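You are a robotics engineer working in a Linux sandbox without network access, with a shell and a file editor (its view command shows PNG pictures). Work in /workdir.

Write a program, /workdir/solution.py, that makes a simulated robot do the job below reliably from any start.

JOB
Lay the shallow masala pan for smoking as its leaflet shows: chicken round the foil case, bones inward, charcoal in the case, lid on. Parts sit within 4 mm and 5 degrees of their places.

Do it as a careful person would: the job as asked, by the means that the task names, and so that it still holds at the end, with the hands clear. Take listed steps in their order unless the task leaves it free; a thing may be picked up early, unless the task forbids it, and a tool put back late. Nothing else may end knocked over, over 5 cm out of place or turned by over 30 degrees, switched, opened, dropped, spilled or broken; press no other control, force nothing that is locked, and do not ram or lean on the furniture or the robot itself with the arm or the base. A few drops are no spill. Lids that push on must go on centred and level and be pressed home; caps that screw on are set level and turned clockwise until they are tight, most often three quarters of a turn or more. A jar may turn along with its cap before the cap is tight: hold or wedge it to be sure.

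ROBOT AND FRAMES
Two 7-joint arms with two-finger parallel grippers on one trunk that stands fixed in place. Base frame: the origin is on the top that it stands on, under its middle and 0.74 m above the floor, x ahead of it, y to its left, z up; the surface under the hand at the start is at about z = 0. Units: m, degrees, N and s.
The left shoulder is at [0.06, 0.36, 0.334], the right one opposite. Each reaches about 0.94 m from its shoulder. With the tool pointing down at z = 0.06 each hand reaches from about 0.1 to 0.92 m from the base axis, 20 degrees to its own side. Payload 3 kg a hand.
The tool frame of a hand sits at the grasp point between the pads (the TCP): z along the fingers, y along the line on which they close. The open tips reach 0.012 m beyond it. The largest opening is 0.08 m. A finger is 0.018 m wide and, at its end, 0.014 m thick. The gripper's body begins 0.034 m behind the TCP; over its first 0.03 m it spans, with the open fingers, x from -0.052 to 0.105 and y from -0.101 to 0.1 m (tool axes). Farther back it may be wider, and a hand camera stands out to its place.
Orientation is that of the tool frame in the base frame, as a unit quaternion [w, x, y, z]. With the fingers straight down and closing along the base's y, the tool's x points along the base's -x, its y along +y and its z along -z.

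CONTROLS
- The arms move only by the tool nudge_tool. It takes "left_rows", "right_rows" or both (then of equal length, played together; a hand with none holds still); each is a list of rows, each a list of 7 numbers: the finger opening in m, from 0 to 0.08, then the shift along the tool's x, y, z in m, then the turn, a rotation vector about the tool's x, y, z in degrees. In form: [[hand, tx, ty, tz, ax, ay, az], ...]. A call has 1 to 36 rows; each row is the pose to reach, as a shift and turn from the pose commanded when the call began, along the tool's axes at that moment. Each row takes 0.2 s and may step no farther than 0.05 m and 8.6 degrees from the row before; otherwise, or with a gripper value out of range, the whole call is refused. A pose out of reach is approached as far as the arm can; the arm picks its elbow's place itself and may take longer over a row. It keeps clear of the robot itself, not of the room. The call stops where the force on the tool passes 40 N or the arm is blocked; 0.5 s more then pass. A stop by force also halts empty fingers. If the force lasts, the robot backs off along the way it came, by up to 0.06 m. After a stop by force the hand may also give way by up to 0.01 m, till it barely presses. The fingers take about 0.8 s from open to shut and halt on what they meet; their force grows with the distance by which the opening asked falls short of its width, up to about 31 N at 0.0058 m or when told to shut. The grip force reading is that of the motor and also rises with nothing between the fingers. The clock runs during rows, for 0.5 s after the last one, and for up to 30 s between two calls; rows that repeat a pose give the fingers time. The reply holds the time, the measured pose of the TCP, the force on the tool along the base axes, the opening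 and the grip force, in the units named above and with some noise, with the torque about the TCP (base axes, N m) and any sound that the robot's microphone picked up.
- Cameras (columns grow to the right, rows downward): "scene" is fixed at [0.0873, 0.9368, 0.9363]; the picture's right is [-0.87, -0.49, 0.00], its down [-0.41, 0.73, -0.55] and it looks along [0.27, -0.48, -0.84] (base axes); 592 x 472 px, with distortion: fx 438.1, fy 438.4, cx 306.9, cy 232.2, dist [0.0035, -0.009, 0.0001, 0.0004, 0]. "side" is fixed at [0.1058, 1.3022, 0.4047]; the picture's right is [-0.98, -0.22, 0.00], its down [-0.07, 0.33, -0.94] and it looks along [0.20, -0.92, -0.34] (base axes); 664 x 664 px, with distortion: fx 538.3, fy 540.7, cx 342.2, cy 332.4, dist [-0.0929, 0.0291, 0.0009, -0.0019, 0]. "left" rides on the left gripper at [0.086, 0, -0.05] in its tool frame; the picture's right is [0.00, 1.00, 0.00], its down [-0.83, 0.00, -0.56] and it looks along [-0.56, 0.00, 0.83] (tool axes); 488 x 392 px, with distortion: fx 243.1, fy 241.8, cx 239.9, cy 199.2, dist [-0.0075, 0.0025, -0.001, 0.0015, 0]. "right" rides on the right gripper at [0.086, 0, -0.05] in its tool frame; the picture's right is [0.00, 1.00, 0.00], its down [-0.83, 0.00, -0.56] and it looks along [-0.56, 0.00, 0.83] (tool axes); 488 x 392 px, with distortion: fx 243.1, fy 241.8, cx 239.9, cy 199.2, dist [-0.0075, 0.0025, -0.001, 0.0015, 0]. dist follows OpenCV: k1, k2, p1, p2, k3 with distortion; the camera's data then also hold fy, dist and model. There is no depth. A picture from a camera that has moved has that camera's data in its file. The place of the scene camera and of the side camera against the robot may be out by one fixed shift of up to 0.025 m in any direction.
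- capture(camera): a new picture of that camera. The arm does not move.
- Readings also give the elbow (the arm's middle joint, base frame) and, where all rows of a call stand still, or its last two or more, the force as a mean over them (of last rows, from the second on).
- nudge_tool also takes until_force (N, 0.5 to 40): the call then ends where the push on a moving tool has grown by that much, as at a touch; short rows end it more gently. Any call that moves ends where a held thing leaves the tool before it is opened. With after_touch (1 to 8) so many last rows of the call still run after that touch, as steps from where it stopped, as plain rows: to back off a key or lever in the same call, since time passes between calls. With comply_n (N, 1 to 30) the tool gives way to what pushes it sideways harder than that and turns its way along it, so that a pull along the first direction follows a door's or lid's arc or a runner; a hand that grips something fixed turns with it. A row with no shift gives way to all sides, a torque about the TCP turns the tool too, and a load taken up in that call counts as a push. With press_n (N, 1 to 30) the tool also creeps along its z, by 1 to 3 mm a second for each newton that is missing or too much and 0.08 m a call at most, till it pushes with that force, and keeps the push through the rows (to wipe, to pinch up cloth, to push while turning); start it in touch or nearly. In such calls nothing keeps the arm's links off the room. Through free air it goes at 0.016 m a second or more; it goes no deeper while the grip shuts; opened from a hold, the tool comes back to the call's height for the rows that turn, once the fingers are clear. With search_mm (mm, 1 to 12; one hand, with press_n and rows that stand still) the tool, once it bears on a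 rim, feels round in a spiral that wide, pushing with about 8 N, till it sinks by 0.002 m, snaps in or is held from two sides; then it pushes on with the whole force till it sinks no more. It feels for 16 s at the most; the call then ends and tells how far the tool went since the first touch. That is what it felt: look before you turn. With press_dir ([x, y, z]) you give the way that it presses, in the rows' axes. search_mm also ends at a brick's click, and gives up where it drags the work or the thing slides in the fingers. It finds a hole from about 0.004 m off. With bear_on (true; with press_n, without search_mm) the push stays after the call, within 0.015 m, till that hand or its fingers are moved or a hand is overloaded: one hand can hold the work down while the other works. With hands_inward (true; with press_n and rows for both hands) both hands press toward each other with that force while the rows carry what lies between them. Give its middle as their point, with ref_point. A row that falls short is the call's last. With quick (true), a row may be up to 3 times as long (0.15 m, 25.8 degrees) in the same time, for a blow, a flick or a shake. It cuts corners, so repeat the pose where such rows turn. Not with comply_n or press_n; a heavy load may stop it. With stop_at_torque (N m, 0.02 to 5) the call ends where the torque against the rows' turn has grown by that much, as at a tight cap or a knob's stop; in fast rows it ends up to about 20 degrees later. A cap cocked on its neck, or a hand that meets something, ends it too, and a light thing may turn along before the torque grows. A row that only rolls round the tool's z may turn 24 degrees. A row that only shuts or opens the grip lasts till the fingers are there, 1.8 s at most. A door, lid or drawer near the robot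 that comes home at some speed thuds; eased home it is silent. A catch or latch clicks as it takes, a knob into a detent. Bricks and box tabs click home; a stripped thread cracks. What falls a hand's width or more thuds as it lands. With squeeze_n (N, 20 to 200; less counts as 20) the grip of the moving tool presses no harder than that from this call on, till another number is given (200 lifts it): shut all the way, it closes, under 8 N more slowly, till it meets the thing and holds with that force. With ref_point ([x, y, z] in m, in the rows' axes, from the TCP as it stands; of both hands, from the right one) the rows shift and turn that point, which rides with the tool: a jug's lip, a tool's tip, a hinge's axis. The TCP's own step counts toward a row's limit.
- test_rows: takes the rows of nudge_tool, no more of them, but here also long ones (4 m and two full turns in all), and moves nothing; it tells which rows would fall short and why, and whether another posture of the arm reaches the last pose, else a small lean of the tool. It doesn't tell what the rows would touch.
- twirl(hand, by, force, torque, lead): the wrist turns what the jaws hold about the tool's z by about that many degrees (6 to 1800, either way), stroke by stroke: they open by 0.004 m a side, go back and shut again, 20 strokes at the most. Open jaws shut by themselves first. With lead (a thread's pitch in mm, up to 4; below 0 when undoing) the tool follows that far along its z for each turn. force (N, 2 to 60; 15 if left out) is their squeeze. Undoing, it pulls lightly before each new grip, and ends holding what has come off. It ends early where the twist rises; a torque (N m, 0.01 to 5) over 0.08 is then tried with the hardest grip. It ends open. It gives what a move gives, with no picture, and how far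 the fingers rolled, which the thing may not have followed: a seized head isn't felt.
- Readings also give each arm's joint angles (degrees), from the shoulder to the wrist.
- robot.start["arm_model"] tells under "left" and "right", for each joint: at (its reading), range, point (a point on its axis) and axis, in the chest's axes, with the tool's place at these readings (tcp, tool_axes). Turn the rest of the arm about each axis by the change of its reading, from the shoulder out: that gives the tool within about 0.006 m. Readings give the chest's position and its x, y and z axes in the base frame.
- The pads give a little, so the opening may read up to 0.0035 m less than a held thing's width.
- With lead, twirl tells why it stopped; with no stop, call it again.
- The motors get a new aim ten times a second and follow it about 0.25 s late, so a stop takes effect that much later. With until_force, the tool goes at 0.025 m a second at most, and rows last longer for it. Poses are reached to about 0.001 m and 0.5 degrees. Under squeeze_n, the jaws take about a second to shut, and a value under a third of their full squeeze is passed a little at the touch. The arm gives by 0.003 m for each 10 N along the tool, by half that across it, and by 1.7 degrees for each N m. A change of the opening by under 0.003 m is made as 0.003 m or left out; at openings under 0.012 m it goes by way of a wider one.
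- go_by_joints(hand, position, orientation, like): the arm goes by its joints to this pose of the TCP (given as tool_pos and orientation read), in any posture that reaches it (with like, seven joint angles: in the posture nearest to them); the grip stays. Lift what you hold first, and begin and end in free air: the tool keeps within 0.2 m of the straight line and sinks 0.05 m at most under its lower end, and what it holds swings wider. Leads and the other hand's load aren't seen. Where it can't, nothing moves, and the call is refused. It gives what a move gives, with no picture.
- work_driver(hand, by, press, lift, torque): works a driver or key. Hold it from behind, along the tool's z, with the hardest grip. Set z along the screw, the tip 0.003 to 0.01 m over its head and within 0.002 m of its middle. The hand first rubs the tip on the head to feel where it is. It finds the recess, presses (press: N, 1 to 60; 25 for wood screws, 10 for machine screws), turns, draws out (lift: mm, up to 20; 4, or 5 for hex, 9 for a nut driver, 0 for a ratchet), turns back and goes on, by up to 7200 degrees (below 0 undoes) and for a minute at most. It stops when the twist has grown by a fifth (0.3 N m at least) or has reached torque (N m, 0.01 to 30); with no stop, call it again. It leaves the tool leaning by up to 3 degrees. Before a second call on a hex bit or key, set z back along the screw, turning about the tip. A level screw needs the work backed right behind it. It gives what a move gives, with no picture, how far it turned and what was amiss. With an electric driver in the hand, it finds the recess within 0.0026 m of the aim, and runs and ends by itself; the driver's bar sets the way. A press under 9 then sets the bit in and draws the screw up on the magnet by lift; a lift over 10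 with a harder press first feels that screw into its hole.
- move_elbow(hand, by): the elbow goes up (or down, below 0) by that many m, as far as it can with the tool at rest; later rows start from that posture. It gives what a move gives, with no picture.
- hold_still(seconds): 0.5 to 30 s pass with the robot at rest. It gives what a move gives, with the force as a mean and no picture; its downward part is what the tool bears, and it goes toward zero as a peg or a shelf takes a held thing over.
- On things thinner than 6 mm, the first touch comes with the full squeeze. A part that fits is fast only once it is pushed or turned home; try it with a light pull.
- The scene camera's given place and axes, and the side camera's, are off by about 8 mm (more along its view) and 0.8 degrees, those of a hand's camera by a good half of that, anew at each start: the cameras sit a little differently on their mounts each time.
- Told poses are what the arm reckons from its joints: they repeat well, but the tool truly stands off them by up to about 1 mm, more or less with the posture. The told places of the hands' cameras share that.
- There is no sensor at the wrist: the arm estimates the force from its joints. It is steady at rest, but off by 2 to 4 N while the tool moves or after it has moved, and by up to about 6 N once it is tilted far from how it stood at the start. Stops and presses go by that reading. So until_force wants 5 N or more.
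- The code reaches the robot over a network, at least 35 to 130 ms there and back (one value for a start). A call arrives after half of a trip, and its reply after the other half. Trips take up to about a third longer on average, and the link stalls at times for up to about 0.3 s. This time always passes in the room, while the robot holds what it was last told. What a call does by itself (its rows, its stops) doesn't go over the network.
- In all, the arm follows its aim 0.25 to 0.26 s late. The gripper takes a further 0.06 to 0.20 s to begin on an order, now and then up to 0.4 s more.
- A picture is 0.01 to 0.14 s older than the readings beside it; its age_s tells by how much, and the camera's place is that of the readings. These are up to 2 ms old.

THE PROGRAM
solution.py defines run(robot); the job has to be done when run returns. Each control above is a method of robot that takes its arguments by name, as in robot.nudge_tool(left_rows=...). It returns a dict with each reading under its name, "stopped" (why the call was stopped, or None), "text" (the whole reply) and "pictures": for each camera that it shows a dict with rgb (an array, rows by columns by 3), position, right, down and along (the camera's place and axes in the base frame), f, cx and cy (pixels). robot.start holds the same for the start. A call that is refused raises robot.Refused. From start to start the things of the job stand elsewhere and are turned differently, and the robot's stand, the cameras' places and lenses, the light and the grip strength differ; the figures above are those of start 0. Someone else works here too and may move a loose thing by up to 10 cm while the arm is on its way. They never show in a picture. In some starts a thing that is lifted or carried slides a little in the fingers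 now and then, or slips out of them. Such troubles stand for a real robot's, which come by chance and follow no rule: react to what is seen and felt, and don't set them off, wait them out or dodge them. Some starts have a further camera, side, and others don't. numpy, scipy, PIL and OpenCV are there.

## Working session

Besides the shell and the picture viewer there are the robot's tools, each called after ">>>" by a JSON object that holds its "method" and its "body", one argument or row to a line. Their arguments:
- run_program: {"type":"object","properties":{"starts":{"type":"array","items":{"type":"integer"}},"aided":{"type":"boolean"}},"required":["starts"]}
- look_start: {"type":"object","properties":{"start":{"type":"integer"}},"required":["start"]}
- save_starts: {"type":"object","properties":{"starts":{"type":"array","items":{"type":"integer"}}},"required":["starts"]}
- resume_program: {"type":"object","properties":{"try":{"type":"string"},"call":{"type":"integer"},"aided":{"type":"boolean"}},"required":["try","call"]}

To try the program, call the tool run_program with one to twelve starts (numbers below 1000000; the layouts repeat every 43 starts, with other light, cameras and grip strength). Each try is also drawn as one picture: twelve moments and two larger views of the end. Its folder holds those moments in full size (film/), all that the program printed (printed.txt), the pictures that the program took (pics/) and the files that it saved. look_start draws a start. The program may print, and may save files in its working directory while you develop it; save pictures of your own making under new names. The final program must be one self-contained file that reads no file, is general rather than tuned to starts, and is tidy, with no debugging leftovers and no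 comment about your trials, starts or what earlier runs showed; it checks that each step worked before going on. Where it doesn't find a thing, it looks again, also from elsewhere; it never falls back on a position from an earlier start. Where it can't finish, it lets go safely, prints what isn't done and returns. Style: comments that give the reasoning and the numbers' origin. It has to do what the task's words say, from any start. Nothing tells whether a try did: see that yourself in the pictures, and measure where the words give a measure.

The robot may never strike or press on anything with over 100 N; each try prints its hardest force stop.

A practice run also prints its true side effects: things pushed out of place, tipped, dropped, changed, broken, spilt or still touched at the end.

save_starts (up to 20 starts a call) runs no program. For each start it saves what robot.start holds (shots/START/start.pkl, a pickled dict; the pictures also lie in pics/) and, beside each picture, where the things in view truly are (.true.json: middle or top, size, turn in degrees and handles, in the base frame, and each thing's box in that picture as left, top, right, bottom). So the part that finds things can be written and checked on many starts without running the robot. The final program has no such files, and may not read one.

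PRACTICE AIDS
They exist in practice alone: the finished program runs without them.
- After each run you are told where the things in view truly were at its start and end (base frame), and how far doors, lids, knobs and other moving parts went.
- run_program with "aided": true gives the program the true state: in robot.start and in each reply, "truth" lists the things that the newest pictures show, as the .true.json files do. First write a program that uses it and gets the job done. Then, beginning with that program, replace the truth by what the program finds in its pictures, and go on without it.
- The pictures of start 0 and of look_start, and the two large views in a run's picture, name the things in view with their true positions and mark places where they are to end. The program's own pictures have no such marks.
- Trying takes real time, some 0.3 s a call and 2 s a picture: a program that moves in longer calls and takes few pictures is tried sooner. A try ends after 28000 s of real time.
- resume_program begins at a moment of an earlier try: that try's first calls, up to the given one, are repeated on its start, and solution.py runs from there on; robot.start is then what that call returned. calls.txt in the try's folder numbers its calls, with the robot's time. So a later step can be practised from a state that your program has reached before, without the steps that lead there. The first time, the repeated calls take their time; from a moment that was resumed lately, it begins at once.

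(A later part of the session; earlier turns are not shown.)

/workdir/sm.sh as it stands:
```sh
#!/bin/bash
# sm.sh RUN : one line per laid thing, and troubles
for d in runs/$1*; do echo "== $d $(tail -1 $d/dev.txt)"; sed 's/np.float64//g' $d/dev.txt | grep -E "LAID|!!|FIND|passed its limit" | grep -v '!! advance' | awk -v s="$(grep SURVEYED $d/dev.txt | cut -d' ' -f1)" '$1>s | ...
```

>>> {"method": "run_program", "body": {
  "starts": [1382,1391,1405,1408,1389,1393,1396,1399,1402,1411,1414,1417],
  "aided": true
}}

```text
start 1382: the program ran to its end; ended at 768 s after 584 calls; force stops 0; side effects: none; picture: runs/071_start1382/film.png
truly, at the start (base frame, m): shallow masala pan middle [0.312, 0.502, 0.038], turned 5.0 degrees; marinated drumstick middle [0.244, 0.866, 0.019], turned 1.0 degrees; marinated drumstick middle [0.249, 0.798, 0.019], turned 1.0 degrees; marinated thigh chunk middle [0.254, 0.73, 0.02], turned 1.0 degrees; marinated drumstick middle [0.341, 0.874, 0.019], turned 5.0 degrees; marinated drumstick middle [0.347, 0.806, 0.019], turned 5.0 degrees; marinated thigh chunk middle [0.352, 0.738, 0.02], turned 5.0 degrees; marinated drumstick middle [0.439, 0.882, 0.019], turned 9.0 degrees; marinated drumstick middle [0.444, 0.814, 0.019], turned 9.0 degrees; marinated thigh chunk middle [0.449, 0.746, 0.02], turned 9.0 degrees; pleated foil case middle [0.677, 0.266, 0.015], turned 11.0 degrees; charcoal chunk middle [0.499, 0.149, 0.012], turned 53.0 degrees; domed pan lid middle [0.263, 0.183, 0.029], turned 92.0 degrees; green tikka cube middle [0.446, -0.005, 0.026], turned -83.0 degrees; green tikka cube middle [0.446, -0.075, 0.026], turned -97.0 degrees; orange tikka cube middle [0.378, -0.005, 0.026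], turned -97.0 degrees
truly, at the end (base frame, m): shallow masala pan middle [0.312, 0.502, 0.038], turned 5.0 degrees; marinated drumstick middle [0.385, 0.52, 0.023], turned 13.0 degrees; marinated drumstick middle [0.356, 0.564, 0.023], turned 53.0 degrees; marinated thigh chunk middle [0.306, 0.586, 0.024], turned 95.0 degrees; marinated drumstick middle [0.26, 0.557, 0.023], turned 134.0 degrees; marinated drumstick middle [0.237, 0.51, 0.023], turned 174.0 degrees; marinated thigh chunk middle [0.244, 0.455, 0.024], turned -145.0 degrees; marinated drumstick middle [0.292, 0.43, 0.023], turned -106.0 degrees; marinated drumstick middle [0.343, 0.433, 0.023], turned -66.0 degrees; marinated thigh chunk middle [0.388, 0.465, 0.024], turned -26.0 degrees; pleated foil case middle [0.313, 0.503, 0.023], turned -165.0 degrees; charcoal chunk middle [0.311, 0.503, 0.028], turned 5.0 degrees; domed pan lid middle [0.312, 0.502, 0.096], turned 163.0 degrees; steel chicken tray middle [0.346, 0.804, 0.006], turned -85.0 degrees; smoking leaflet middle [0.624, 0.713, 0.133], turned -91.0 degrees; chilli cup middle [0.245, -0.79, 0.021], turned -90.0 degrees
truly, parts that move: light switch rocker turns from -7 (shut) to 7 (open) degrees: 7 at the start, 7 to 7 on the way, 7 at the end

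start 1391: the program ran to its end; ended at 845 s after 676 calls; force stops 0; side effects: none; picture: runs/071_start1391/film.png
truly, at the start (base frame, m): shallow masala pan middle [0.296, 0.446, 0.038], turned -3.0 degrees; marinated drumstick middle [0.186, 0.785, 0.019], turned 4.0 degrees; marinated drumstick middle [0.196, 0.718, 0.019], turned 4.0 degrees; marinated thigh chunk middle [0.206, 0.651, 0.02], turned 4.0 degrees; marinated drumstick middle [0.283, 0.8, 0.019], turned 8.0 degrees; marinated drumstick middle [0.293, 0.733, 0.019], turned 8.0 degrees; marinated thigh chunk middle [0.303, 0.665, 0.02], turned 8.0 degrees; marinated drumstick middle [0.38, 0.815, 0.019], turned 12.0 degrees; marinated drumstick middle [0.39, 0.747, 0.019], turned 12.0 degrees; marinated thigh chunk middle [0.4, 0.68, 0.02], turned 12.0 degrees; pleated foil case middle [0.463, 0.2, 0.015], turned 144.0 degrees; charcoal chunk middle [0.46, 0.023, 0.012], turned -92.0 degrees; domed pan lid middle [0.205, 0.142, 0.029], turned 91.0 degrees; kebab stand leaflet middle [0.634, -0.38, 0.133], turned -90.0 degrees; green tikka cube middle [0.446, -0.195, 0.026], turned -90.0 degrees; orange tikka cube middle [0.379, -0.195, 0.026], turned -83.0 degrees
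truly, at the end (base frame, m): shallow masala pan middle [0.294, 0.442, 0.038], turned -3.0 degrees; marinated drumstick middle [0.37, 0.451, 0.023], turned 10.0 degrees; marinated drumstick middle [0.346, 0.498, 0.023], turned 46.0 degrees; marinated thigh chunk middle [0.298, 0.529, 0.024], turned 88.0 degrees; marinated drumstick middle [0.249, 0.502, 0.023], turned 127.0 degrees; marinated drumstick middle [0.22, 0.459, 0.023], turned 167.0 degrees; marinated thigh chunk middle [0.365, 0.397, 0.024], turned -32.0 degrees; marinated drumstick middle [0.265, 0.373, 0.023], turned -114.0 degrees; marinated drumstick middle [0.316, 0.369, 0.023], turned -70.0 degrees; marinated thigh chunk middle [0.22, 0.404, 0.024], turned -152.0 degrees; pleated foil case middle [0.295, 0.442, 0.023], turned 139.0 degrees; charcoal chunk middle [0.294, 0.442, 0.028], turned -2.0 degrees; domed pan lid middle [0.294, 0.443, 0.096], turned 129.0 degrees; steel chicken tray middle [0.292, 0.731, 0.006], turned -82.0 degrees; smoking leaflet middle [0.624, 0.649, 0.133], turned -88.0 degrees; three-armed handle middle [0.337, -0.66, 0.016], turned -90.0 degrees

start 1405: the program ran to its end; ended at 1053 s after 853 calls; force stops 0; side effects: none; picture: runs/071_start1405/film.png
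truly, at the start (base frame, m): shallow masala pan middle [0.333, 0.059, 0.038], turned -2.0 degrees; marinated drumstick middle [0.253, 0.435, 0.019], turned -6.0 degrees; marinated drumstick middle [0.251, 0.367, 0.019], turned -6.0 degrees; marinated thigh chunk middle [0.247, 0.299, 0.02], turned -6.0 degrees; marinated drumstick middle [0.351, 0.431, 0.019], turned -2.0 degrees; marinated drumstick middle [0.349, 0.364, 0.019], turned -2.0 degrees; marinated thigh chunk middle [0.345, 0.296, 0.02], turned -2.0 degrees; marinated drumstick middle [0.449, 0.428, 0.019], turned 2.0 degrees; marinated drumstick middle [0.446, 0.36, 0.019], turned 2.0 degrees; marinated thigh chunk middle [0.443, 0.292, 0.02], turned 2.0 degrees; pleated foil case middle [0.596, -0.287, 0.015], turned 135.0 degrees; charcoal chunk middle [0.637, -0.117, 0.012], turned 110.0 degrees; domed pan lid middle [0.352, -0.246, 0.029], turned -104.0 degrees; light switch rocker middle [0.733, 0.35, 0.453], turned to 7.0 degrees (shut -7.0, open 7.0); smoking leaflet middle [0.628, 0.237, 0.133], turned -91.0 degrees; steel chicken tray middle [0.347, 0.362, 0.006], turned -92.0 degrees
truly, at the end (base frame, m): shallow masala pan middle [0.333, 0.058, 0.038], turned -2.0 degrees; marinated drumstick middle [0.26, 0.075, 0.023], turned 169.0 degrees; marinated drumstick middle [0.354, -0.015, 0.023], turned -70.0 degrees; marinated thigh chunk middle [0.404, 0.014, 0.024], turned -31.0 degrees; marinated drumstick middle [0.304, -0.011, 0.023], turned -112.0 degrees; marinated drumstick middle [0.386, 0.114, 0.023], turned 51.0 degrees; marinated thigh chunk middle [0.259, 0.019, 0.024], turned -152.0 degrees; marinated drumstick middle [0.408, 0.069, 0.023], turned 7.0 degrees; marinated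 drumstick middle [0.287, 0.118, 0.023], turned 128.0 degrees; marinated thigh chunk middle [0.335, 0.142, 0.024], turned 89.0 degrees; pleated foil case middle [0.333, 0.057, 0.023], turned 133.0 degrees; charcoal chunk middle [0.333, 0.059, 0.028], turned -1.0 degrees; domed pan lid middle [0.333, 0.058, 0.096], turned -88.0 degrees; smoking leaflet middle [0.628, 0.237, 0.133], turned -91.0 degrees; steel chicken tray middle [0.347, 0.361, 0.006], turned -92.0 degrees; onion chunk middle [0.245, -0.595, 0.021], turned -97.0 degrees
truly, parts that move: light switch rocker turns from -7 (shut) to 7 (open) degrees: 7 at the start, 7 to 7 on the way, 7 at the end; door lever turns from 0 (shut) to 40 (open) degrees: -0 at the start, -0 to -0 on the way, -0 at the end

start 1408: the program ran to its end; ended at 1091 s after 938 calls; force stops 0; side effects: none; picture: runs/071_start1408/film.png
truly, at the start (base frame, m): shallow masala pan middle [0.339, 0.061, 0.038], turned -1.0 degrees; marinated drumstick middle [0.236, 0.407, 0.019], turned -4.0 degrees; marinated drumstick middle [0.237, 0.339, 0.019], turned -4.0 degrees; marinated thigh chunk middle [0.236, 0.271, 0.02], turned -4.0 degrees; marinated drumstick middle [0.334, 0.407, 0.019], turned 0.0 degrees; marinated drumstick middle [0.335, 0.339, 0.019], turned 0.0 degrees; marinated thigh chunk middle [0.334, 0.271, 0.02], turned 0.0 degrees; marinated drumstick middle [0.432, 0.408, 0.019], turned 4.0 degrees; marinated drumstick middle [0.433, 0.34, 0.019], turned 4.0 degrees; marinated thigh chunk middle [0.432, 0.272, 0.02], turned 4.0 degrees; pleated foil case middle [0.636, -0.051, 0.015], turned -173.0 degrees; charcoal chunk middle [0.524, -0.273, 0.012], turned -67.0 degrees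; domed pan lid middle [0.342, -0.228, 0.029], turned -86.0 degrees; smoking leaflet middle [0.623, 0.243, 0.133], turned -89.0 degrees; steel chicken tray middle [0.333, 0.338, 0.006], turned -90.0 degrees
truly, at the end (base frame, m): shallow masala pan middle [0.338, 0.061, 0.038], turned -1.0 degrees; marinated drumstick middle [0.264, 0.078, 0.023], turned 171.0 degrees; marinated drumstick middle [0.363, -0.01, 0.023], turned -72.0 degrees; marinated thigh chunk middle [0.41, 0.018, 0.024], turned -31.0 degrees; marinated drumstick middle [0.311, -0.008, 0.023], turned -111.0 degrees; marinated drumstick middle [0.389, 0.117, 0.023], turned 50.0 degrees; marinated thigh chunk middle [0.266, 0.022, 0.024], turned -151.0 degrees; marinated drumstick middle [0.414, 0.073, 0.023], turned 9.0 degrees; marinated drumstick middle [0.292, 0.121, 0.023], turned 132.0 degrees; marinated thigh chunk middle [0.34, 0.145, 0.024], turned 89.0 degrees; charcoal chunk middle [0.338, 0.062, 0.028], turned 0.0 degrees; domed pan lid middle [0.338, 0.061, 0.096], turned -69.0 degrees; steel chicken tray middle [0.332, 0.334, 0.006], turned -91.0 degrees; smoking leaflet middle [0.623, 0.243, 0.133], turned -89.0 degrees; onion chunk middle [0.244, -0.595, 0.021], turned -97.0 degrees; paneer cube middle [0.311, -0.595, 0.022], turned -83.0 degrees
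truly, parts that move: door lever turns from 0 (shut) to 40 (open) degrees: -0 at the start, -0 to -0 on the way, -0 at the end; door turns from 0 (shut) to 100 (open) degrees: 0 at the start, 0 to 0 on the way, 0 at the end
chunk: the left arm finds no way to [0.235 0.269 0.022]

start 1389: the program ran to its end; ended at 780 s after 636 calls; force stops 0; side effects: none; picture: runs/071_start1389/film.png
truly, at the start (base frame, m): shallow masala pan middle [0.322, 0.459, 0.038], turned -3.0 degrees; marinated drumstick middle [0.232, 0.814, 0.019], turned -8.0 degrees; marinated drumstick middle [0.227, 0.746, 0.019], turned -8.0 degrees; marinated thigh chunk middle [0.221, 0.679, 0.02], turned -8.0 degrees; marinated drumstick middle [0.329, 0.808, 0.019], turned -4.0 degrees; marinated drumstick middle [0.325, 0.74, 0.019], turned -4.0 degrees; marinated thigh chunk middle [0.319, 0.672, 0.02], turned -4.0 degrees; marinated drumstick middle [0.427, 0.801, 0.019], turned 0.0 degrees; marinated drumstick middle [0.422, 0.733, 0.019], turned 0.0 degrees; marinated thigh chunk middle [0.417, 0.665, 0.02], turned 0.0 degrees; pleated foil case middle [0.511, 0.271, 0.015], turned -86.0 degrees; charcoal chunk middle [0.56, 0.341, 0.012], turned -2.0 degrees; domed pan lid middle [0.268, 0.163, 0.029], turned -86.0 degrees; green tikka cube middle [0.446, -0.055, 0.026], turned -83.0 degrees; orange tikka cube middle [0.379, -0.055, 0.026], turned -97.0 degrees; green tikka cube middle [0.446, -0.125, 0.026], turned -97.0 degrees
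truly, at the end (base frame, m): shallow masala pan middle [0.322, 0.459, 0.038], turned -3.0 degrees; marinated drumstick middle [0.397, 0.467, 0.023], turned 5.0 degrees; marinated drumstick middle [0.374, 0.514, 0.023], turned 45.0 degrees; marinated thigh chunk middle [0.327, 0.544, 0.024], turned 87.0 degrees; marinated drumstick middle [0.277, 0.52, 0.023], turned 126.0 degrees; marinated drumstick middle [0.248, 0.478, 0.023], turned 167.0 degrees; marinated thigh chunk middle [0.392, 0.412, 0.024], turned -33.0 degrees; marinated drumstick middle [0.291, 0.391, 0.023], turned -114.0 degrees; marinated drumstick middle [0.342, 0.386, 0.023], turned -74.0 degrees; marinated thigh chunk middle [0.246, 0.422, 0.024], turned -153.0 degrees; pleated foil case middle [0.322, 0.459, 0.023], turned -84.0 degrees; charcoal chunk middle [0.322, 0.459, 0.028], turned -3.0 degrees; domed pan lid middle [0.321, 0.459, 0.096], turned -22.0 degrees; steel chicken tray middle [0.323, 0.738, 0.006], turned -94.0 degrees; smoking leaflet middle [0.625, 0.665, 0.133], turned -94.0 degrees; three-armed handle middle [0.337, -0.66, 0.016], turned -90.0 degrees
truly, parts that move: light switch rocker turns from -7 (shut) to 7 (open) degrees: 7 at the start, 7 to 7 on the way, 7 at the end

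start 1393: the program ran to its end; ended at 828 s after 627 calls; force stops 1, the hardest at 40 N; side effects: none; picture: runs/071_start1393/film.png
truly, at the start (base frame, m): shallow masala pan middle [0.319, 0.419, 0.038], turned 1.0 degrees; marinated drumstick middle [0.171, 0.771, 0.019], turned 11.0 degrees; marinated drumstick middle [0.189, 0.705, 0.019], turned 11.0 degrees; marinated thigh chunk middle [0.206, 0.639, 0.02], turned 11.0 degrees; marinated drumstick middle [0.266, 0.797, 0.019], turned 15.0 degrees; marinated drumstick middle [0.284, 0.731, 0.019], turned 15.0 degrees; marinated thigh chunk middle [0.301, 0.665, 0.02], turned 15.0 degrees; marinated drumstick middle [0.36, 0.822, 0.019], turned 19.0 degrees; marinated drumstick middle [0.378, 0.757, 0.019], turned 19.0 degrees; marinated thigh chunk middle [0.395, 0.691, 0.02], turned 19.0 degrees; pleated foil case middle [0.53, 0.226, 0.015], turned 58.0 degrees; charcoal chunk middle [0.439, 0.091, 0.012], turned -54.0 degrees; domed pan lid middle [0.242, 0.135, 0.029], turned -85.0 degrees; kebab stand leaflet middle [0.634, -0.38, 0.133], turned -90.0 degrees; steel chicken tray middle [0.283, 0.729, 0.006], turned -75.0 degrees; green tikka cube middle [0.446, -0.195, 0.026], turned -90.0 degrees
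truly, at the end (base frame, m): shallow masala pan middle [0.319, 0.418, 0.038], turned 1.0 degrees; marinated drumstick middle [0.394, 0.432, 0.023], turned 11.0 degrees; marinated drumstick middle [0.367, 0.478, 0.023], turned 50.0 degrees; marinated thigh chunk middle [0.318, 0.502, 0.024], turned 92.0 degrees; marinated drumstick middle [0.271, 0.476, 0.023], turned 130.0 degrees; marinated drumstick middle [0.245, 0.432, 0.023], turned 171.0 degrees; marinated thigh chunk middle [0.247, 0.375, 0.024], turned -149.0 degrees; marinated drumstick middle [0.293, 0.347, 0.023], turned -108.0 degrees; marinated drumstick middle [0.345, 0.347, 0.023], turned -67.0 degrees; marinated thigh chunk middle [0.392, 0.379, 0.024], turned -29.0 degrees; pleated foil case middle [0.319, 0.419, 0.023], turned 58.0 degrees; charcoal chunk middle [0.319, 0.42, 0.028], turned 0.0 degrees; domed pan lid middle [0.319, 0.418, 0.096], turned -21.0 degrees; steel chicken tray middle [0.283, 0.729, 0.006], turned -75.0 degrees; smoking leaflet middle [0.617, 0.637, 0.133], turned -89.0 degrees; three-armed handle middle [0.337, -0.66, 0.016], turned -90.0 degrees
truly, parts that move: light switch rocker turns from -7 (shut) to 7 (open) degrees: 7 at the start, 7 to 7 on the way, 7 at the end

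start 1396: the program ran to its end; ended at 761 s after 622 calls; force stops 0; side effects: none; picture: runs/071_start1396/film.png
truly, at the start (base frame, m): shallow masala pan middle [0.326, 0.46, 0.038], turned 2.0 degrees; marinated drumstick middle [0.25, 0.803, 0.019], turned 1.0 degrees; marinated drumstick middle [0.256, 0.735, 0.019], turned 1.0 degrees; marinated thigh chunk middle [0.261, 0.667, 0.02], turned 1.0 degrees; marinated drumstick middle [0.348, 0.811, 0.019], turned 5.0 degrees; marinated drumstick middle [0.353, 0.743, 0.019], turned 5.0 degrees; marinated thigh chunk middle [0.358, 0.675, 0.02], turned 5.0 degrees; marinated drumstick middle [0.446, 0.819, 0.019], turned 9.0 degrees; marinated drumstick middle [0.451, 0.751, 0.019], turned 9.0 degrees; marinated thigh chunk middle [0.456, 0.683, 0.02], turned 9.0 degrees; pleated foil case middle [0.545, 0.153, 0.015], turned -94.0 degrees; charcoal chunk middle [0.459, 0.227, 0.012], turned 59.0 degrees; domed pan lid middle [0.207, 0.158, 0.029], turned 91.0 degrees; green tikka cube middle [0.446, -0.055, 0.026], turned -83.0 degrees; orange tikka cube middle [0.378, -0.055, 0.026], turned -97.0 degrees; green tikka cube middle [0.446, -0.125, 0.026], turned -97.0 degrees
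truly, at the end (base frame, m): shallow masala pan middle [0.326, 0.46, 0.038], turned 2.0 degrees; marinated drumstick middle [0.401, 0.475, 0.023], turned 11.0 degrees; marinated drumstick middle [0.301, 0.388, 0.023], turned -109.0 degrees; marinated thigh chunk middle [0.324, 0.544, 0.024], turned 92.0 degrees; marinated drumstick middle [0.275, 0.517, 0.023], turned 131.0 degrees; marinated drumstick middle [0.251, 0.472, 0.023], turned 172.0 degrees; marinated thigh chunk middle [0.401, 0.42, 0.024], turned -29.0 degrees; marinated drumstick middle [0.373, 0.519, 0.023], turned 52.0 degrees; marinated drumstick middle [0.354, 0.389, 0.023], turned -69.0 degrees; marinated thigh chunk middle [0.253, 0.416, 0.024], turned -147.0 degrees; pleated foil case middle [0.327, 0.46, 0.023], turned -92.0 degrees; charcoal chunk middle [0.325, 0.461, 0.028], turned 2.0 degrees; domed pan lid middle [0.326, 0.46, 0.096], turned 129.0 degrees; steel chicken tray middle [0.352, 0.741, 0.006], turned -85.0 degrees; smoking leaflet middle [0.634, 0.654, 0.133], turned -92.0 degrees; three-armed handle middle [0.337, -0.66, 0.016], turned -90.0 degrees
truly, parts that move: light switch rocker turns from -7 (shut) to 7 (open) degrees: 7 at the start, 7 to 7 on the way, 7 at the end
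foil case: it is not where it was

start 1399: the program ran to its end; ended at 817 s after 671 calls; force stops 0; side effects: none; picture: runs/071_start1399/film.png
truly, at the start (base frame, m): shallow masala pan middle [0.345, 0.45, 0.038], turned 0.0 degrees; marinated drumstick middle [0.208, 0.781, 0.019], turned -5.0 degrees; marinated drumstick middle [0.207, 0.713, 0.019], turned -5.0 degrees; marinated thigh chunk middle [0.205, 0.645, 0.02], turned -5.0 degrees; marinated drumstick middle [0.306, 0.78, 0.019], turned -1.0 degrees; marinated drumstick middle [0.305, 0.712, 0.019], turned -1.0 degrees; marinated thigh chunk middle [0.303, 0.644, 0.02], turned -1.0 degrees; marinated drumstick middle [0.404, 0.778, 0.019], turned 3.0 degrees; marinated drumstick middle [0.403, 0.71, 0.019], turned 3.0 degrees; marinated thigh chunk middle [0.401, 0.642, 0.02], turned 3.0 degrees; pleated foil case middle [0.589, 0.132, 0.015], turned 79.0 degrees; charcoal chunk middle [0.586, 0.289, 0.012], turned 119.0 degrees; domed pan lid middle [0.308, 0.161, 0.029], turned 177.0 degrees; green tikka cube middle [0.446, -0.055, 0.026], turned -83.0 degrees; green tikka cube middle [0.446, -0.125, 0.026], turned -97.0 degrees; orange tikka cube middle [0.379, -0.055, 0.026], turned -97.0 degrees
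truly, at the end (base frame, m): shallow masala pan middle [0.344, 0.451, 0.038], turned 0.0 degrees; marinated drumstick middle [0.418, 0.464, 0.023], turned 9.0 degrees; marinated drumstick middle [0.393, 0.508, 0.023], turned 50.0 degrees; marinated thigh chunk middle [0.344, 0.536, 0.024], turned 90.0 degrees; marinated drumstick middle [0.296, 0.511, 0.023], turned 132.0 degrees; marinated drumstick middle [0.269, 0.465, 0.023], turned 169.0 degrees; marinated thigh chunk middle [0.417, 0.409, 0.024], turned -30.0 degrees; marinated drumstick middle [0.318, 0.381, 0.023], turned -110.0 degrees; marinated drumstick middle [0.369, 0.381, 0.023], turned -71.0 degrees; marinated thigh chunk middle [0.27, 0.409, 0.024], turned -150.0 degrees; pleated foil case middle [0.344, 0.452, 0.023], turned 124.0 degrees; charcoal chunk middle [0.343, 0.452, 0.028], turned 1.0 degrees; domed pan lid middle [0.344, 0.451, 0.096], turned -126.0 degrees; steel chicken tray middle [0.303, 0.71, 0.006], turned -91.0 degrees; smoking leaflet middle [0.628, 0.65, 0.133], turned -90.0 degrees; three-armed handle middle [0.337, -0.66, 0.016], turned -90.0 degrees
truly, parts that move: light switch rocker turns from -7 (shut) to 7 (open) degrees: 7 at the start, 7 to 7 on the way, 7 at the end

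start 1402: the program ran to its end; ended at 917 s after 692 calls; force stops 0; side effects: none; picture: runs/071_start1402/film.png
truly, at the start (base frame, m): shallow masala pan middle [0.345, 0.45, 0.038], turned 0.0 degrees; marinated drumstick middle [0.248, 0.812, 0.019], turned -3.0 degrees; marinated drumstick middle [0.25, 0.744, 0.019], turned -3.0 degrees; marinated thigh chunk middle [0.251, 0.676, 0.02], turned -3.0 degrees; marinated drumstick middle [0.346, 0.814, 0.019], turned 1.0 degrees; marinated drumstick middle [0.348, 0.746, 0.019], turned 1.0 degrees; marinated thigh chunk middle [0.349, 0.678, 0.02], turned 1.0 degrees; marinated drumstick middle [0.444, 0.817, 0.019], turned 5.0 degrees; marinated drumstick middle [0.446, 0.749, 0.019], turned 5.0 degrees; marinated thigh chunk middle [0.447, 0.681, 0.02], turned 5.0 degrees; pleated foil case middle [0.609, 0.236, 0.015], turned -74.0 degrees; charcoal chunk middle [0.58, 0.144, 0.012], turned 27.0 degrees; domed pan lid middle [0.247, 0.14, 0.029], turned -178.0 degrees; green tikka cube middle [0.446, -0.055, 0.026], turned -83.0 degrees; orange tikka cube middle [0.379, -0.055, 0.026], turned -97.0 degrees; green tikka cube middle [0.446, -0.125, 0.026], turned -97.0 degrees
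truly, at the end (base frame, m): shallow masala pan middle [0.258, 0.489, 0.038], turned -1.0 degrees; marinated drumstick middle [0.333, 0.5, 0.023], turned 11.0 degrees; marinated drumstick middle [0.23, 0.418, 0.023], turned -108.0 degrees; marinated thigh chunk middle [0.329, 0.446, 0.024], turned -30.0 degrees; marinated drumstick middle [0.209, 0.548, 0.023], turned 130.0 degrees; marinated drumstick middle [0.183, 0.504, 0.023], turned 172.0 degrees; marinated thigh chunk middle [0.185, 0.448, 0.024], turned -150.0 degrees; marinated drumstick middle [0.308, 0.547, 0.023], turned 50.0 degrees; marinated drumstick middle [0.282, 0.418, 0.023], turned -70.0 degrees; marinated thigh chunk middle [0.258, 0.572, 0.024], turned 91.0 degrees; pleated foil case middle [0.256, 0.489, 0.023], turned 16.0 degrees; charcoal chunk middle [0.258, 0.489, 0.028], turned 0.0 degrees; domed pan lid middle [0.257, 0.489, 0.096], turned -96.0 degrees; steel chicken tray middle [0.347, 0.745, 0.006], turned -89.0 degrees; smoking leaflet middle [0.638, 0.6, 0.133], turned -89.0 degrees; three-armed handle middle [0.337, -0.66, 0.016], turned -90.0 degrees
truly, parts that move: light switch rocker turns from -7 (shut) to 7 (open) degrees: 7 at the start, 7 to 7 on the way, 7 at the end
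lid: it has slipped out of the fingers

start 1411: the program ran to its end; ended at 775 s after 650 calls; force stops 0; side effects: none; picture: runs/071_start1411/film.png
truly, at the start (base frame, m): shallow masala pan middle [0.327, 0.452, 0.038], turned 174.0 degrees; marinated drumstick middle [0.22, 0.809, 0.019], turned -6.0 degrees; marinated drumstick middle [0.217, 0.741, 0.019], turned -6.0 degrees; marinated thigh chunk middle [0.214, 0.673, 0.02], turned -6.0 degrees; marinated drumstick middle [0.317, 0.806, 0.019], turned -2.0 degrees; marinated drumstick middle [0.315, 0.738, 0.019], turned -2.0 degrees; marinated thigh chunk middle [0.312, 0.67, 0.02], turned -2.0 degrees; marinated drumstick middle [0.415, 0.802, 0.019], turned 2.0 degrees; marinated drumstick middle [0.413, 0.734, 0.019], turned 2.0 degrees; marinated thigh chunk middle [0.41, 0.666, 0.02], turned 2.0 degrees; pleated foil case middle [0.515, 0.261, 0.015], turned 179.0 degrees; charcoal chunk middle [0.618, 0.297, 0.012], turned -30.0 degrees; domed pan lid middle [0.313, 0.146, 0.029], turned -177.0 degrees; green tikka cube middle [0.446, -0.055, 0.026], turned -83.0 degrees; green tikka cube middle [0.446, -0.125, 0.026], turned -97.0 degrees; orange tikka cube middle [0.378, -0.055, 0.026], turned -97.0 degrees
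truly, at the end (base frame, m): shallow masala pan middle [0.327, 0.452, 0.038], turned 174.0 degrees; marinated drumstick middle [0.403, 0.457, 0.023], turned 5.0 degrees; marinated drumstick middle [0.297, 0.383, 0.023], turned -114.0 degrees; marinated thigh chunk middle [0.335, 0.534, 0.024], turned 86.0 degrees; marinated drumstick middle [0.285, 0.516, 0.023], turned 127.0 degrees; marinated drumstick middle [0.255, 0.474, 0.023], turned 164.0 degrees; marinated thigh chunk middle [0.252, 0.415, 0.024], turned -154.0 degrees; marinated drumstick middle [0.381, 0.505, 0.023], turned 46.0 degrees; marinated drumstick middle [0.347, 0.38, 0.023], turned -75.0 degrees; marinated thigh chunk middle [0.396, 0.404, 0.024], turned -35.0 degrees; pleated foil case middle [0.328, 0.452, 0.023], turned -100.0 degrees; charcoal chunk middle [0.329, 0.453, 0.028], turned -5.0 degrees; domed pan lid middle [0.327, 0.452, 0.096], turned -119.0 degrees; steel chicken tray middle [0.314, 0.736, 0.006], turned -92.0 degrees; smoking leaflet middle [0.626, 0.583, 0.133], turned -88.0 degrees; three-armed handle middle [0.337, -0.66, 0.016], turned -90.0 degrees
truly, parts that move: light switch rocker turns from -7 (shut) to 7 (open) degrees: 7 at the start, 7 to 7 on the way, 7 at the end
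foil case: it is not where it was

start 1414: the program ran to its end; ended at 820 s after 658 calls; force stops 0; side effects: none; picture: runs/071_start1414/film.png
truly, at the start (base frame, m): shallow masala pan middle [0.321, 0.504, 0.038], turned -3.0 degrees; marinated drumstick middle [0.243, 0.86, 0.019], turned -9.0 degrees; marinated drumstick middle [0.237, 0.793, 0.019], turned -9.0 degrees; marinated thigh chunk middle [0.231, 0.725, 0.02], turned -9.0 degrees; marinated drumstick middle [0.341, 0.852, 0.019], turned -5.0 degrees; marinated drumstick middle [0.335, 0.784, 0.019], turned -5.0 degrees; marinated thigh chunk middle [0.328, 0.717, 0.02], turned -5.0 degrees; marinated drumstick middle [0.439, 0.844, 0.019], turned -1.0 degrees; marinated drumstick middle [0.433, 0.776, 0.019], turned -1.0 degrees; marinated thigh chunk middle [0.426, 0.708, 0.02], turned -1.0 degrees; pleated foil case middle [0.517, 0.215, 0.015], turned -87.0 degrees; charcoal chunk middle [0.547, 0.381, 0.012], turned 64.0 degrees; domed pan lid middle [0.28, 0.181, 0.029], turned -86.0 degrees; green tikka cube middle [0.446, -0.005, 0.026], turned -83.0 degrees; green tikka cube middle [0.446, -0.075, 0.026], turned -97.0 degrees; orange tikka cube middle [0.379, -0.005, 0.026], turned -97.0 degrees
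truly, at the end (base frame, m): shallow masala pan middle [0.321, 0.504, 0.038], turned -3.0 degrees; marinated drumstick middle [0.396, 0.514, 0.023], turned 6.0 degrees; marinated drumstick middle [0.374, 0.56, 0.023], turned 48.0 degrees; marinated thigh chunk middle [0.325, 0.589, 0.024], turned 87.0 degrees; marinated drumstick middle [0.275, 0.565, 0.023], turned 127.0 degrees; marinated drumstick middle [0.246, 0.522, 0.023], turned 167.0 degrees; marinated thigh chunk middle [0.391, 0.459, 0.024], turned -33.0 degrees; marinated drumstick middle [0.29, 0.436, 0.023], turned -115.0 degrees; marinated drumstick middle [0.342, 0.432, 0.023], turned -73.0 degrees; marinated thigh chunk middle [0.246, 0.467, 0.024], turned -153.0 degrees; pleated foil case middle [0.32, 0.504, 0.023], turned -91.0 degrees; charcoal chunk middle [0.32, 0.505, 0.028], turned -2.0 degrees; domed pan lid middle [0.321, 0.504, 0.096], turned -18.0 degrees; steel chicken tray middle [0.333, 0.783, 0.006], turned -95.0 degrees; smoking leaflet middle [0.626, 0.671, 0.133], turned -92.0 degrees; chilli cup middle [0.245, -0.79, 0.021], turned -90.0 degrees
truly, parts that move: light switch rocker turns from -7 (shut) to 7 (open) degrees: 7 at the start, 7 to 7 on the way, 7 at the end

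start 1417: the program ran to its end; ended at 754 s after 599 calls; force stops 0; side effects: none; picture: runs/071_start1417/film.png
truly, at the start (base frame, m): shallow masala pan middle [0.327, 0.442, 0.038], turned 1.0 degrees; marinated drumstick middle [0.21, 0.817, 0.019], turned -7.0 degrees; marinated drumstick middle [0.206, 0.75, 0.019], turned -7.0 degrees; marinated thigh chunk middle [0.201, 0.682, 0.02], turned -7.0 degrees; marinated drumstick middle [0.308, 0.812, 0.019], turned -3.0 degrees; marinated drumstick middle [0.304, 0.744, 0.019], turned -3.0 degrees; marinated thigh chunk middle [0.299, 0.676, 0.02], turned -3.0 degrees; marinated drumstick middle [0.406, 0.806, 0.019], turned 1.0 degrees; marinated drumstick middle [0.402, 0.738, 0.019], turned 1.0 degrees; marinated thigh chunk middle [0.397, 0.67, 0.02], turned 1.0 degrees; pleated foil case middle [0.558, 0.321, 0.015], turned -2.0 degrees; charcoal chunk middle [0.5, 0.134, 0.012], turned -40.0 degrees; domed pan lid middle [0.3, 0.155, 0.029], turned -92.0 degrees; green tikka cube middle [0.446, -0.055, 0.026], turned -83.0 degrees; orange tikka cube middle [0.379, -0.055, 0.026], turned -97.0 degrees; green tikka cube middle [0.446, -0.125, 0.026], turned -97.0 degrees
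truly, at the end (base frame, m): shallow masala pan middle [0.327, 0.442, 0.038], turned 1.0 degrees; marinated drumstick middle [0.402, 0.455, 0.023], turned 10.0 degrees; marinated drumstick middle [0.376, 0.499, 0.023], turned 50.0 degrees; marinated thigh chunk middle [0.255, 0.399, 0.024], turned -150.0 degrees; marinated drumstick middle [0.279, 0.499, 0.023], turned 130.0 degrees; marinated drumstick middle [0.253, 0.455, 0.023], turned 170.0 degrees; marinated thigh chunk middle [0.326, 0.525, 0.024], turned 90.0 degrees; marinated drumstick middle [0.301, 0.371, 0.023], turned -109.0 degrees; marinated drumstick middle [0.353, 0.371, 0.023], turned -70.0 degrees; marinated thigh chunk middle [0.401, 0.4, 0.024], turned -29.0 degrees; pleated foil case middle [0.326, 0.442, 0.023], turned 89.0 degrees; charcoal chunk middle [0.329, 0.442, 0.028], turned 1.0 degrees; domed pan lid middle [0.327, 0.442, 0.096], turned -35.0 degrees; smoking leaflet middle [0.608, 0.608, 0.133], turned -90.0 degrees; steel chicken tray middle [0.302, 0.742, 0.006], turned -93.0 degrees; three-armed handle middle [0.337, -0.66, 0.016], turned -90.0 degrees
```

```bash
cd /workdir; python3 fe.py 071; grep -h SURVEYED runs/071_start*/dev.txt | sed -E 's/.*mount//; s/leaflets.*//' | cut -c1-170; grep -n "STOPPED" runs/071_start1393/dev.txt | cut -c1-260
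```

```text
071_start1382 12 things; worst drum 2.1 mm, drum 2 deg, drum tilt 0
071_start1389 12 things; worst drum 2.2 mm, drum 2 deg, drum tilt 0
071_start1391 12 things; worst thig 2.8 mm, drum 3 deg, drum tilt 0
071_start1393 12 things; worst drum 2.3 mm, drum 2 deg, drum tilt 0
071_start1396 12 things; worst thig 1.7 mm, drum 1 deg, drum tilt 0
071_start1399 12 things; worst drum 2.1 mm, drum 2 deg, drum tilt 0
071_start1402 12 things; worst case 2.0 mm, drum 3 deg, drum tilt 0
071_start1405 12 things; worst drum 2.6 mm, drum 3 deg, drum tilt 0
071_start1408 12 things; worst drum 2.6 mm, drum 3 deg, drum tilt 0
071_start1411 12 things; worst thig 3.4 mm, drum 3 deg, drum tilt 0
071_start1414 12 things; worst drum 2.2 mm, drum 2 deg, drum tilt 0
071_start1417 12 things; worst drum 2.3 mm, drum 1 deg, drum tilt 0
 [ 3.   0.6 -0.3] [ 0.03  0.21 -0.19] pan [0.3121 0.5022 0.    ] yaw 4.1 tilt 0 ERR 0.1 0.2 yaw -0.9 (true z 0.0380 tilt 0) 
 [ 3.7 -3.2  0.2] [-0.39  0.17  0.38] pan [0.3214 0.4593 0.    ] yaw -4.0 tilt 0 ERR -0.6 0.3 yaw -1.0 (true z 0.0380 tilt 0) 
 [-2.2  1.1 -1.8] [-0.54  0.12  0.11] pan [0.2959 0.4455 0.    ] yaw -2.3 tilt 0 ERR -0.1 -0.5 yaw 0.7 (true z 0.0380 tilt 0) 
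 [-0.9  3.7  7.6] [-0.19  0.09  0.21] pan [0.3194 0.4192 0.    ] yaw 0.6 tilt 0 ERR 0.4 0.2 yaw -0.4 (true z 0.0380 tilt 0) 
 [1.1 1.1 7.3] [0.5  0.22 0.02] pan [0.3255 0.4596 0.    ] yaw 1.5 tilt 0 ERR -0.5 -0.4 yaw -0.5 (true z 0.0380 tilt 0) 
 [-0.7 -1.4 -2.9] [ 0.14 -0.11 -0.03] pan [0.3442 0.4506 0.    ] yaw -0.3 tilt 0 ERR -0.8 0.6 yaw -0.3 (true z 0.0380 tilt 0) 
 [-2.7  4.4 -3.4] [-0.21  0.19  0.49] pan [0.2578 0.4895 0.    ] yaw -0.5 tilt 0 ERR -0.2 -0.5 yaw 0.6 (true z 0.0380 tilt 0) 
 [ 3.5  4.6 -8.4] [ 0.17 -0.06 -0.3 ] pan [0.3328 0.0586 0.    ] yaw -2.3 tilt 0 ERR -0.2 -0.4 yaw -0.3 (true z 0.0380 tilt 0) 
 [1.8 3.8 4.6] [ 0.56  0.26 -0.34] pan [0.3385 0.062  0.    ] yaw -1.2 tilt 0 ERR -0.5 1.0 yaw -0.2 (true z 0.0380 tilt 0) 
 [-4.7 -0.2 -1.4] [ 0.28 -0.07 -0.25] pan [0.3279 0.4515 0.    ] yaw -5.1 tilt 0 ERR 0.9 -0.5 yaw -179.1 (true z 0.0380 tilt 0) 
 [ 4.  -1.6 -0.5] [ 0.04 -0.17  0.01] pan [0.3206 0.5045 0.    ] yaw -3.1 tilt 0 ERR -0.4 0.5 yaw -0.1 (true z 0.0380 tilt 0) 
 [-3.8  5.9 -5.8] [-0.17 -0.74  0.03] pan [0.3272 0.4418 0.    ] yaw 0.4 tilt 0 ERR 0.2 -0.2 yaw -0.6 (true z 0.0380 tilt 0) 
227:189 293s       nudge [0.2727, 0.4735, 0.0242] [33, 20, -40, 164, -44, 33, -14] [0.6, 2.0, -0.2] 0.0291 STOPPED stopped in row 3 (left hand): the force on the tool changed by as much as was asked; the commanded pose now lies on the row's line, as far along 
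346:290 416s       nudge [0.248, 0.4309, 0.0247] [82, -58, -113, 156, -69, 85, 33] [-1.5, 4.2, -1.2] 0.0372 STOPPED stopped in row 1 (left hand): the force on the tool passed its limit at 40 N (the readings are from after the stop); the commanded pose is now t
382:320 453s       nudge [0.3445, 0.3521, 0.0246] [97, -51, -118, 148, 135, -12, -55] [-0.1, 0.8, 3.4] 0.0283 STOPPED stopped in row 3 (left hand): the force on the tool changed by as much as was asked; the commanded pose now lies on the row's line, as far alo
495:415 569s       nudge [0.3864, 0.3818, 0.0304] [105, -29, -128, 158, 144, 23, -24] [0.7, -0.8, 3.5] 0.0367 STOPPED stopped in row 3 (left hand): the force on the tool changed by as much as was asked; the commanded pose now lies on the row's line, as far alo
```

```bash
cd /workdir && ./sm.sh 071 | cut -c1-900
```

```text
== runs/071_start1382 584 768s END real 976 cpu 76
119 foil case s(-0.8 -0.6 0.) T(-1.1 -0.9 0 t0)|147 dr s(-0.2 -0.3 -0.9) T(-0.5 -1.5 -2 t0)|176 dr s(-0.9 -0.2 -0.3) T(-0.7 -1.4 -1 t0)|205 dr s(-1.1 1. -0.) T(-1. -0.7 -1 t0)|235 dr s(0.1 0.3 -1.2) T(0.3 -0.5 -2 t0)|268 dr s(-0.7 -0.5 0.) T(-0.3 -1.4 -1 t0)|296 dr s(-1.2 0.4 -0.3) T(-1. -0.6 -1 t0)|327 chunk s(-0.1 -0.8 -1.5) T(0.2 -1.3 0 t0)|357 chunk s(-1.3 0.3 0.) T(-1.3 -0.5 0 t0)|384 chunk s(-0.3 0.2 -0.4) T(0.5 -1.4 -1 t0)|497 charcoal s(-1.1 0.9 1.3) T(-0.9 1.1 0 t0)|572 lid s(0.1 0.2 0.) T(0. 0. 0 t0)
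== runs/071_start1389 636 780s END real 983 cpu 75
110 foil case s(0.4 0.3 0.) T(0. 0. 0 t0)|140 dr s(-0.3 0. -1.1) T(0.7 -1.3 -2 t0)|170 dr s(0.7 0.3 0.) T(0.1 -0.8 -1 t0)|198 dr s(-1.1 -1.2 0.6) T(-1. -2. -1 t0)|228 dr s(0.1 0.5 -1.3) T(0.7 -1.3 -2 t0)|258 dr s(1.1 -1. 1.6) T(0.7 -1.9 -0 t0)|292 dr s(-1. -1.6 0.2) T(-0. -2.2 -1 t0)|322 chunk s(1.7 0.8 -1.2) T(1.1 -0.5 0 t0)|383 chunk s(0.8 -0.3 0.4) T(0.5 -1.5 0 t0)|444 chunk s(-0.1 0.2 1.2) T(0.3 -1.3 0 t0)|582 charcoal s(-0. 0.6 1.4) T(0. 0. 0 t0)|629 lid s(0.2 0. -0.) T(-0.4 0.9 0 t0)
== runs/071_start1391 676 845s END real 1127 cpu 100
129 foil case s(0.3 -0.8 0.) T(0.1 -1. 0 t0)|157 dr s(0.4 -0.8 2.7) T(0.8 -0.3 3 t0)|189 dr s(-0.7 -0.1 -0.8) T(-0.9 1.2 0 t0)|221 dr s(4.4 -1.2 2.2) T(1.4 0.1 2 t0)|235 FIND pan|252 dr s(-0.2 -0.4 0.2) T(0.1 0.7 -1 t0)|285 dr s(-0.6 -0.3 -0.6) T(-0. -0.5 -1 t0)|315 dr s(-0.3 0.8 -0.2) T(0. 1.1 -0 t0)|347 dr s(0.3 -0.6 3.3) T(0.5 -0.3 3 t0)|381 chunk s(2.2 0.3 -0.3) T(3.1 -0.4 1 t0)|415 chunk s(0.1 0.9 0.4) T(-0.8 0.3 1 t0)|477 chunk s(-0.4 0.6 0.9) T(0.1 0.9 1 t0)|595 charcoal s(0. -0.2 2.2) T(0. 0. 1 t0)|658 lid s(-0.6 0.5 -0.) T(0.6 0.8 0 t0)
== runs/071_start1393 627 827s END real 1060 cpu 77
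134 foil case s(0.1 0.8 -0.) T(0. 0. 0 t0)|163 dr s(0. 0.2 0.6) T(1.6 -0.8 0 t0)|194 dr s(-0.7 -0.5 -0.4) T(-1.2 -1.2 -1 t0)|225 dr s(1.2 -1.5 1.7) T(-0.1 -1.5 1 t0)|258 dr s(-0. 0.3 -0.4) T(1.1 0.5 -1 t0)|290 40N|294 dr s(-0.6 -1.4 0.3) T(-0.4 -2.3 0 t0)|325 dr s(-0.5 -0.7 3.1) T(-1. -0.8 2 t0)|359 chunk s(0.1 -0.1 -0.) T(0. -0.5 1 t0)|392 chunk s(-0.2 0.4 -0.2) T(-0.1 -0.2 0 t0)|420 chunk s(-1.4 1.1 -0.2) T(-1.2 1.3 0 t0)|550 charcoal s(-0.5 1.1 -1.1) T(0. 2. -1 t0)|617 lid s(-0.1 -0.1 0.) T(0. 0. 0 t0)
== runs/071_start1396 622 761s END real 1003 cpu 85
95 !! see it is not where it was match 0.63|95 !! approach it is not where it was match 0.63|96 FIND foil case|129 foil case s(0.4 0.8 -0.) T(1. -0. 0 t0)|157 dr s(-0.2 0.2 -0.8) T(0.8 -0.9 -1 t0)|186 dr s(1.1 0.4 -0.3) T(0.8 -0.2 -1 t0)|214 dr s(0.3 -0.9 0.3) T(0.2 -0.6 -1 t0)|245 dr s(-0.6 0.7 0.5) T(-0.3 -0.7 0 t0)|275 dr s(1.5 -0.5 0.2) T(0.2 -1.4 0 t0)|307 dr s(0.6 -0.7 0.2) T(0.6 -0.6 -1 t0)|342 chunk s(1.4 0.6 -0.6) T(0. -0.9 0 t0)|375 chunk s(1.5 -0.6 0.3) T(1.2 -1.4 1 t0)|434 chunk s(0.7 0.6 -1.1) T(1. -0.1 -1 t0)|573 charcoal s(-1.2 0.8 0.3) T(-1. 1. 0 t0)|615 lid s(-0.2 0.2 0.) T(0. 0. 0 t0)
== runs/071_start1399 671 817s END real 1048 cpu 78
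110 foil case s(0.7 0.3 0.) T(0.7 0.7 0 t0)|137 dr s(-0.5 0.3 -0.6) T(-0.6 -0. -1 t0)|167 dr s(2.2 -0.6 2.1) T(1.1 -1.8 2 t0)|194 dr s(-0.9 -0.8 0.4) T(-1. -0.5 0 t0)|229 dr s(-0.4 0.4 0.1) T(-0.5 -0.9 0 t0)|259 dr s(0.7 -0.3 -0.) T(0.6 -0.8 -1 t0)|289 dr s(-1.1 -0.4 -0.6) T(-1.4 -0.4 -1 t0)|321 chunk s(1.2 0.6 -0.7) T(1. 0. 0 t0)|381 chunk s(1. -0.2 0.6) T(1.1 -0.6 -0 t0)|442 chunk s(0.4 0.4 -2.7) T(0.2 0.1 0 t0)|604 charcoal s(-0.6 0.7 1.8) T(-1. 1. 1 t0)|662 lid s(0.2 0.3 0.) T(0. 0. 0 t0)
== runs/071_start1402 692 917s END real 1193 cpu 165
171 foil case s(-0.2 1.6 0.) T(-0. 1. 0 t0)|199 dr s(-0.1 -0.9 1.9) T(0.1 -0.9 2 t0)|233 dr s(0.4 0.4 0.2) T(-0.4 0.8 1 t0)|263 dr s(1.9 -1.6 2.7) T(0.6 -0.7 3 t0)|296 dr s(0.6 -0.3 -0.) T(0.9 0.3 1 t0)|327 dr s(1.4 -0.5 2.2) T(0.8 -0.4 3 t0)|357 dr s(-0.4 -0.7 0.3) T(-0.8 -0.4 1 t0)|390 chunk s(-0.4 0.3 -0.3) T(-0. 1.5 2 t0)|450 chunk s(0.1 0.4 -0.3) T(-0.3 0.5 1 t0)|513 chunk s(-0.7 -0.1 0.2) T(-1. -0.3 1 t0)|624 charcoal s(0. -0.2 -0.1) T(0. 0. 1 t0)|657 !! take it has slipped out of the fingers match 1.47|657 !! move_lid it has slipped out of the fingers match 1.47|658 FIND lid|685 lid s(0.7 0.3 0.) T(-0.1 1. 0 t0)
== runs/071_start1405 853 1052s END real 1230 cpu 91
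127 foil case s(-0.2 -0.7 0.) T(0. -1. 0 t0)|191 dr s(-0.7 0.8 -0.4) T(-0.9 0.6 -1 t0)|254 dr s(-0.9 -0.2 0.3) T(-0.9 -0.1 0 t0)|310 dr s(-0.8 -0.6 -0.2) T(0.1 -0.7 0 t0)|369 dr s(0.7 -1.8 2.4) T(0.6 -2.6 3 t0)|427 dr s(-0.6 -1. 1.2) T(0.2 -1.2 1 t0)|487 dr s(1. -0.9 2.7) T(0.8 -0.7 2 t0)|521 chunk s(0.3 0.9 0.6) T(0. 0.9 1 t0)|581 chunk s(-0. 0.1 -0.9) T(-0.4 -0.3 0 t0)|650 chunk s(-3.6 -0.1 -2.3) T(-4.1 0.4 -3 t0)|672 chunk s(-0.5 0.6 0.6) T(-0.5 0.3 1 t0)|805 charcoal s(0.5 0.2 -0.2) T(-0. 1. 1 t0)|846 lid s(-0. -0.1 -0.) T(0. 0. 0 t0)
== runs/071_start1408 938 1091s END real 1318 cpu 99
126 foil case s(-0.8 0.1 -0.) T(-1. 1. 0 t0)|190 dr s(0.1 0.7 0.4) T(-0.7 0.3 0 t0)|253 dr s(-0.8 -1.5 2.8) T(-0.1 -2. 3 t0)|317 dr s(-1.4 -0.7 0.6) T(-1.2 -1.4 0 t0)|379 dr s(-0.8 -0.5 1.6) T(-0.6 -1. 1 t0)|441 dr s(0.7 -1.8 2.3) T(1.2 -2.4 2 t0)|500 dr s(-0.7 0.2 -0.2) T(-0.8 -0.4 -1 t0)|560 chunk s(-0.3 0.6 -1.7) T(0. 0.5 0 t0)|629 chunk s(-0.8 -0.3 -0.7) T(-1.2 -1.3 0 t0)|656 !! approach the left arm finds no way to [0.235 0.269 0.022] match 1.19|656 FIND chunk|656 FIND tray|746 chunk s(-0.7 0.5 -0.2) T(-1. -0.3 0 t0)|875 charcoal s(-0.5 0.8 0.9) T(-1. 1. 1 t0)|930 lid s(-0.4 0. -0.) T(0. 0. 0 t0)
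== runs/071_start1411 650 774s END real 1017 cpu 81
92 !! see it is not where it was match 0.63|92 !! approach it is not where it was match 0.63|93 FIND foil case|125 foil case s(-0.1 -0.6 0.) T(0.1 -1. 0 t0)|153 dr s(0. -0.7 0.3) T(0.5 -0.3 1 t0)|182 dr s(0.1 -1.6 2.5) T(0.8 -1. 3 t0)|211 dr s(-0.4 0.4 0.6) T(-1. 1.9 1 t0)|242 dr s(-0.8 -0.1 0.6) T(-0. 0.6 2 t0)|274 dr s(-0.6 0.1 -0.6) T(-1.3 1.6 0 t0)|304 dr s(-1.1 0. 0.5) T(-1. 2. 1 t0)|341 chunk s(-1. 0.4 1.2) T(-1.6 0.6 2 t0)|376 chunk s(-4.1 0.6 1.3) T(-4.4 1.8 3 t0)|398 chunk s(0.2 1.6 0.6) T(-0.4 3.3 2 t0)|459 chunk s(0.3 0.4 -1.4) T(0. 1.7 1 t0)|580 charcoal s(1.2 1.3 0.1) T(1.9 1.2 1 t0)|641 lid s(0. 0.1 -0.) T(0. 0. 0 t0)
== runs/071_start1414 658 820s END real 1048 cpu 77
110 foil case s(0.1 -0.2 -0.) T(-1. -0.1 0 t0)|139 dr s(-0.2 0. -1.1) T(-0. 0.8 -1 t0)|168 dr s(0.5 -0. -0.2) T(1.5 -0.6 0 t0)|194 dr s(0.6 -1.2 5.1) T(0.8 -1.2 4 t0)|216 dr s(-0.5 -1.7 -1.2) T(-1. -2. -2 t0)|255 dr s(0. -0.8 0.8) T(1.4 -0.6 1 t0)|288 dr s(0.6 -0.7 0.) T(1.4 -0.7 -0 t0)|315 dr s(-0.3 -0.9 0.6) T(-0.7 -1. 0 t0)|347 chunk s(0.7 0.7 -1.8) T(1.1 0.5 0 t0)|406 chunk s(-0.3 -0.7 -0.9) T(-0.4 -1.1 0 t0)|466 chunk s(0.1 0.4 0.3) T(-0.8 0.4 0 t0)|593 charcoal s(-0.2 0.9 2.3) T(-1.1 0.9 1 t0)|649 lid s(0.6 0.2 -0.) T(0. 0. 0 t0)
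== runs/071_start1417 599 754s END real 989 cpu 77
141 foil case s(-0.6 1.2 -0.) T(0. 2. 0 t0)|169 dr s(-0.2 -0.4 -0.8) T(0.4 -1.5 -1 t0)|199 dr s(-0.5 0.8 -0.2) T(-1.2 -1.2 -1 t0)|227 dr s(0.1 -0.8 0.8) T(-0.1 -1.5 0 t0)|257 dr s(-1.1 -0.9 -0.3) T(-0.6 -2.2 -1 t0)|287 dr s(0. 0.5 0.2) T(-0.6 -1.3 -1 t0)|318 dr s(0.4 -0.4 0.4) T(-0.1 -1.2 -1 t0)|352 chunk s(-0.9 0.7 -1.2) T(-1. -0.4 -1 t0)|383 chunk s(0.1 1.1 0.3) T(-0.1 -0.2 -1 t0)|411 chunk s(0.5 0.7 1.2) T(1.1 -0.9 0 t0)|532 charcoal s(1.4 -0.3 0.3) T(2. -0. 0 t0)|590 lid s(-0.4 0. 0.) T(0. 0. 0 t0)
```

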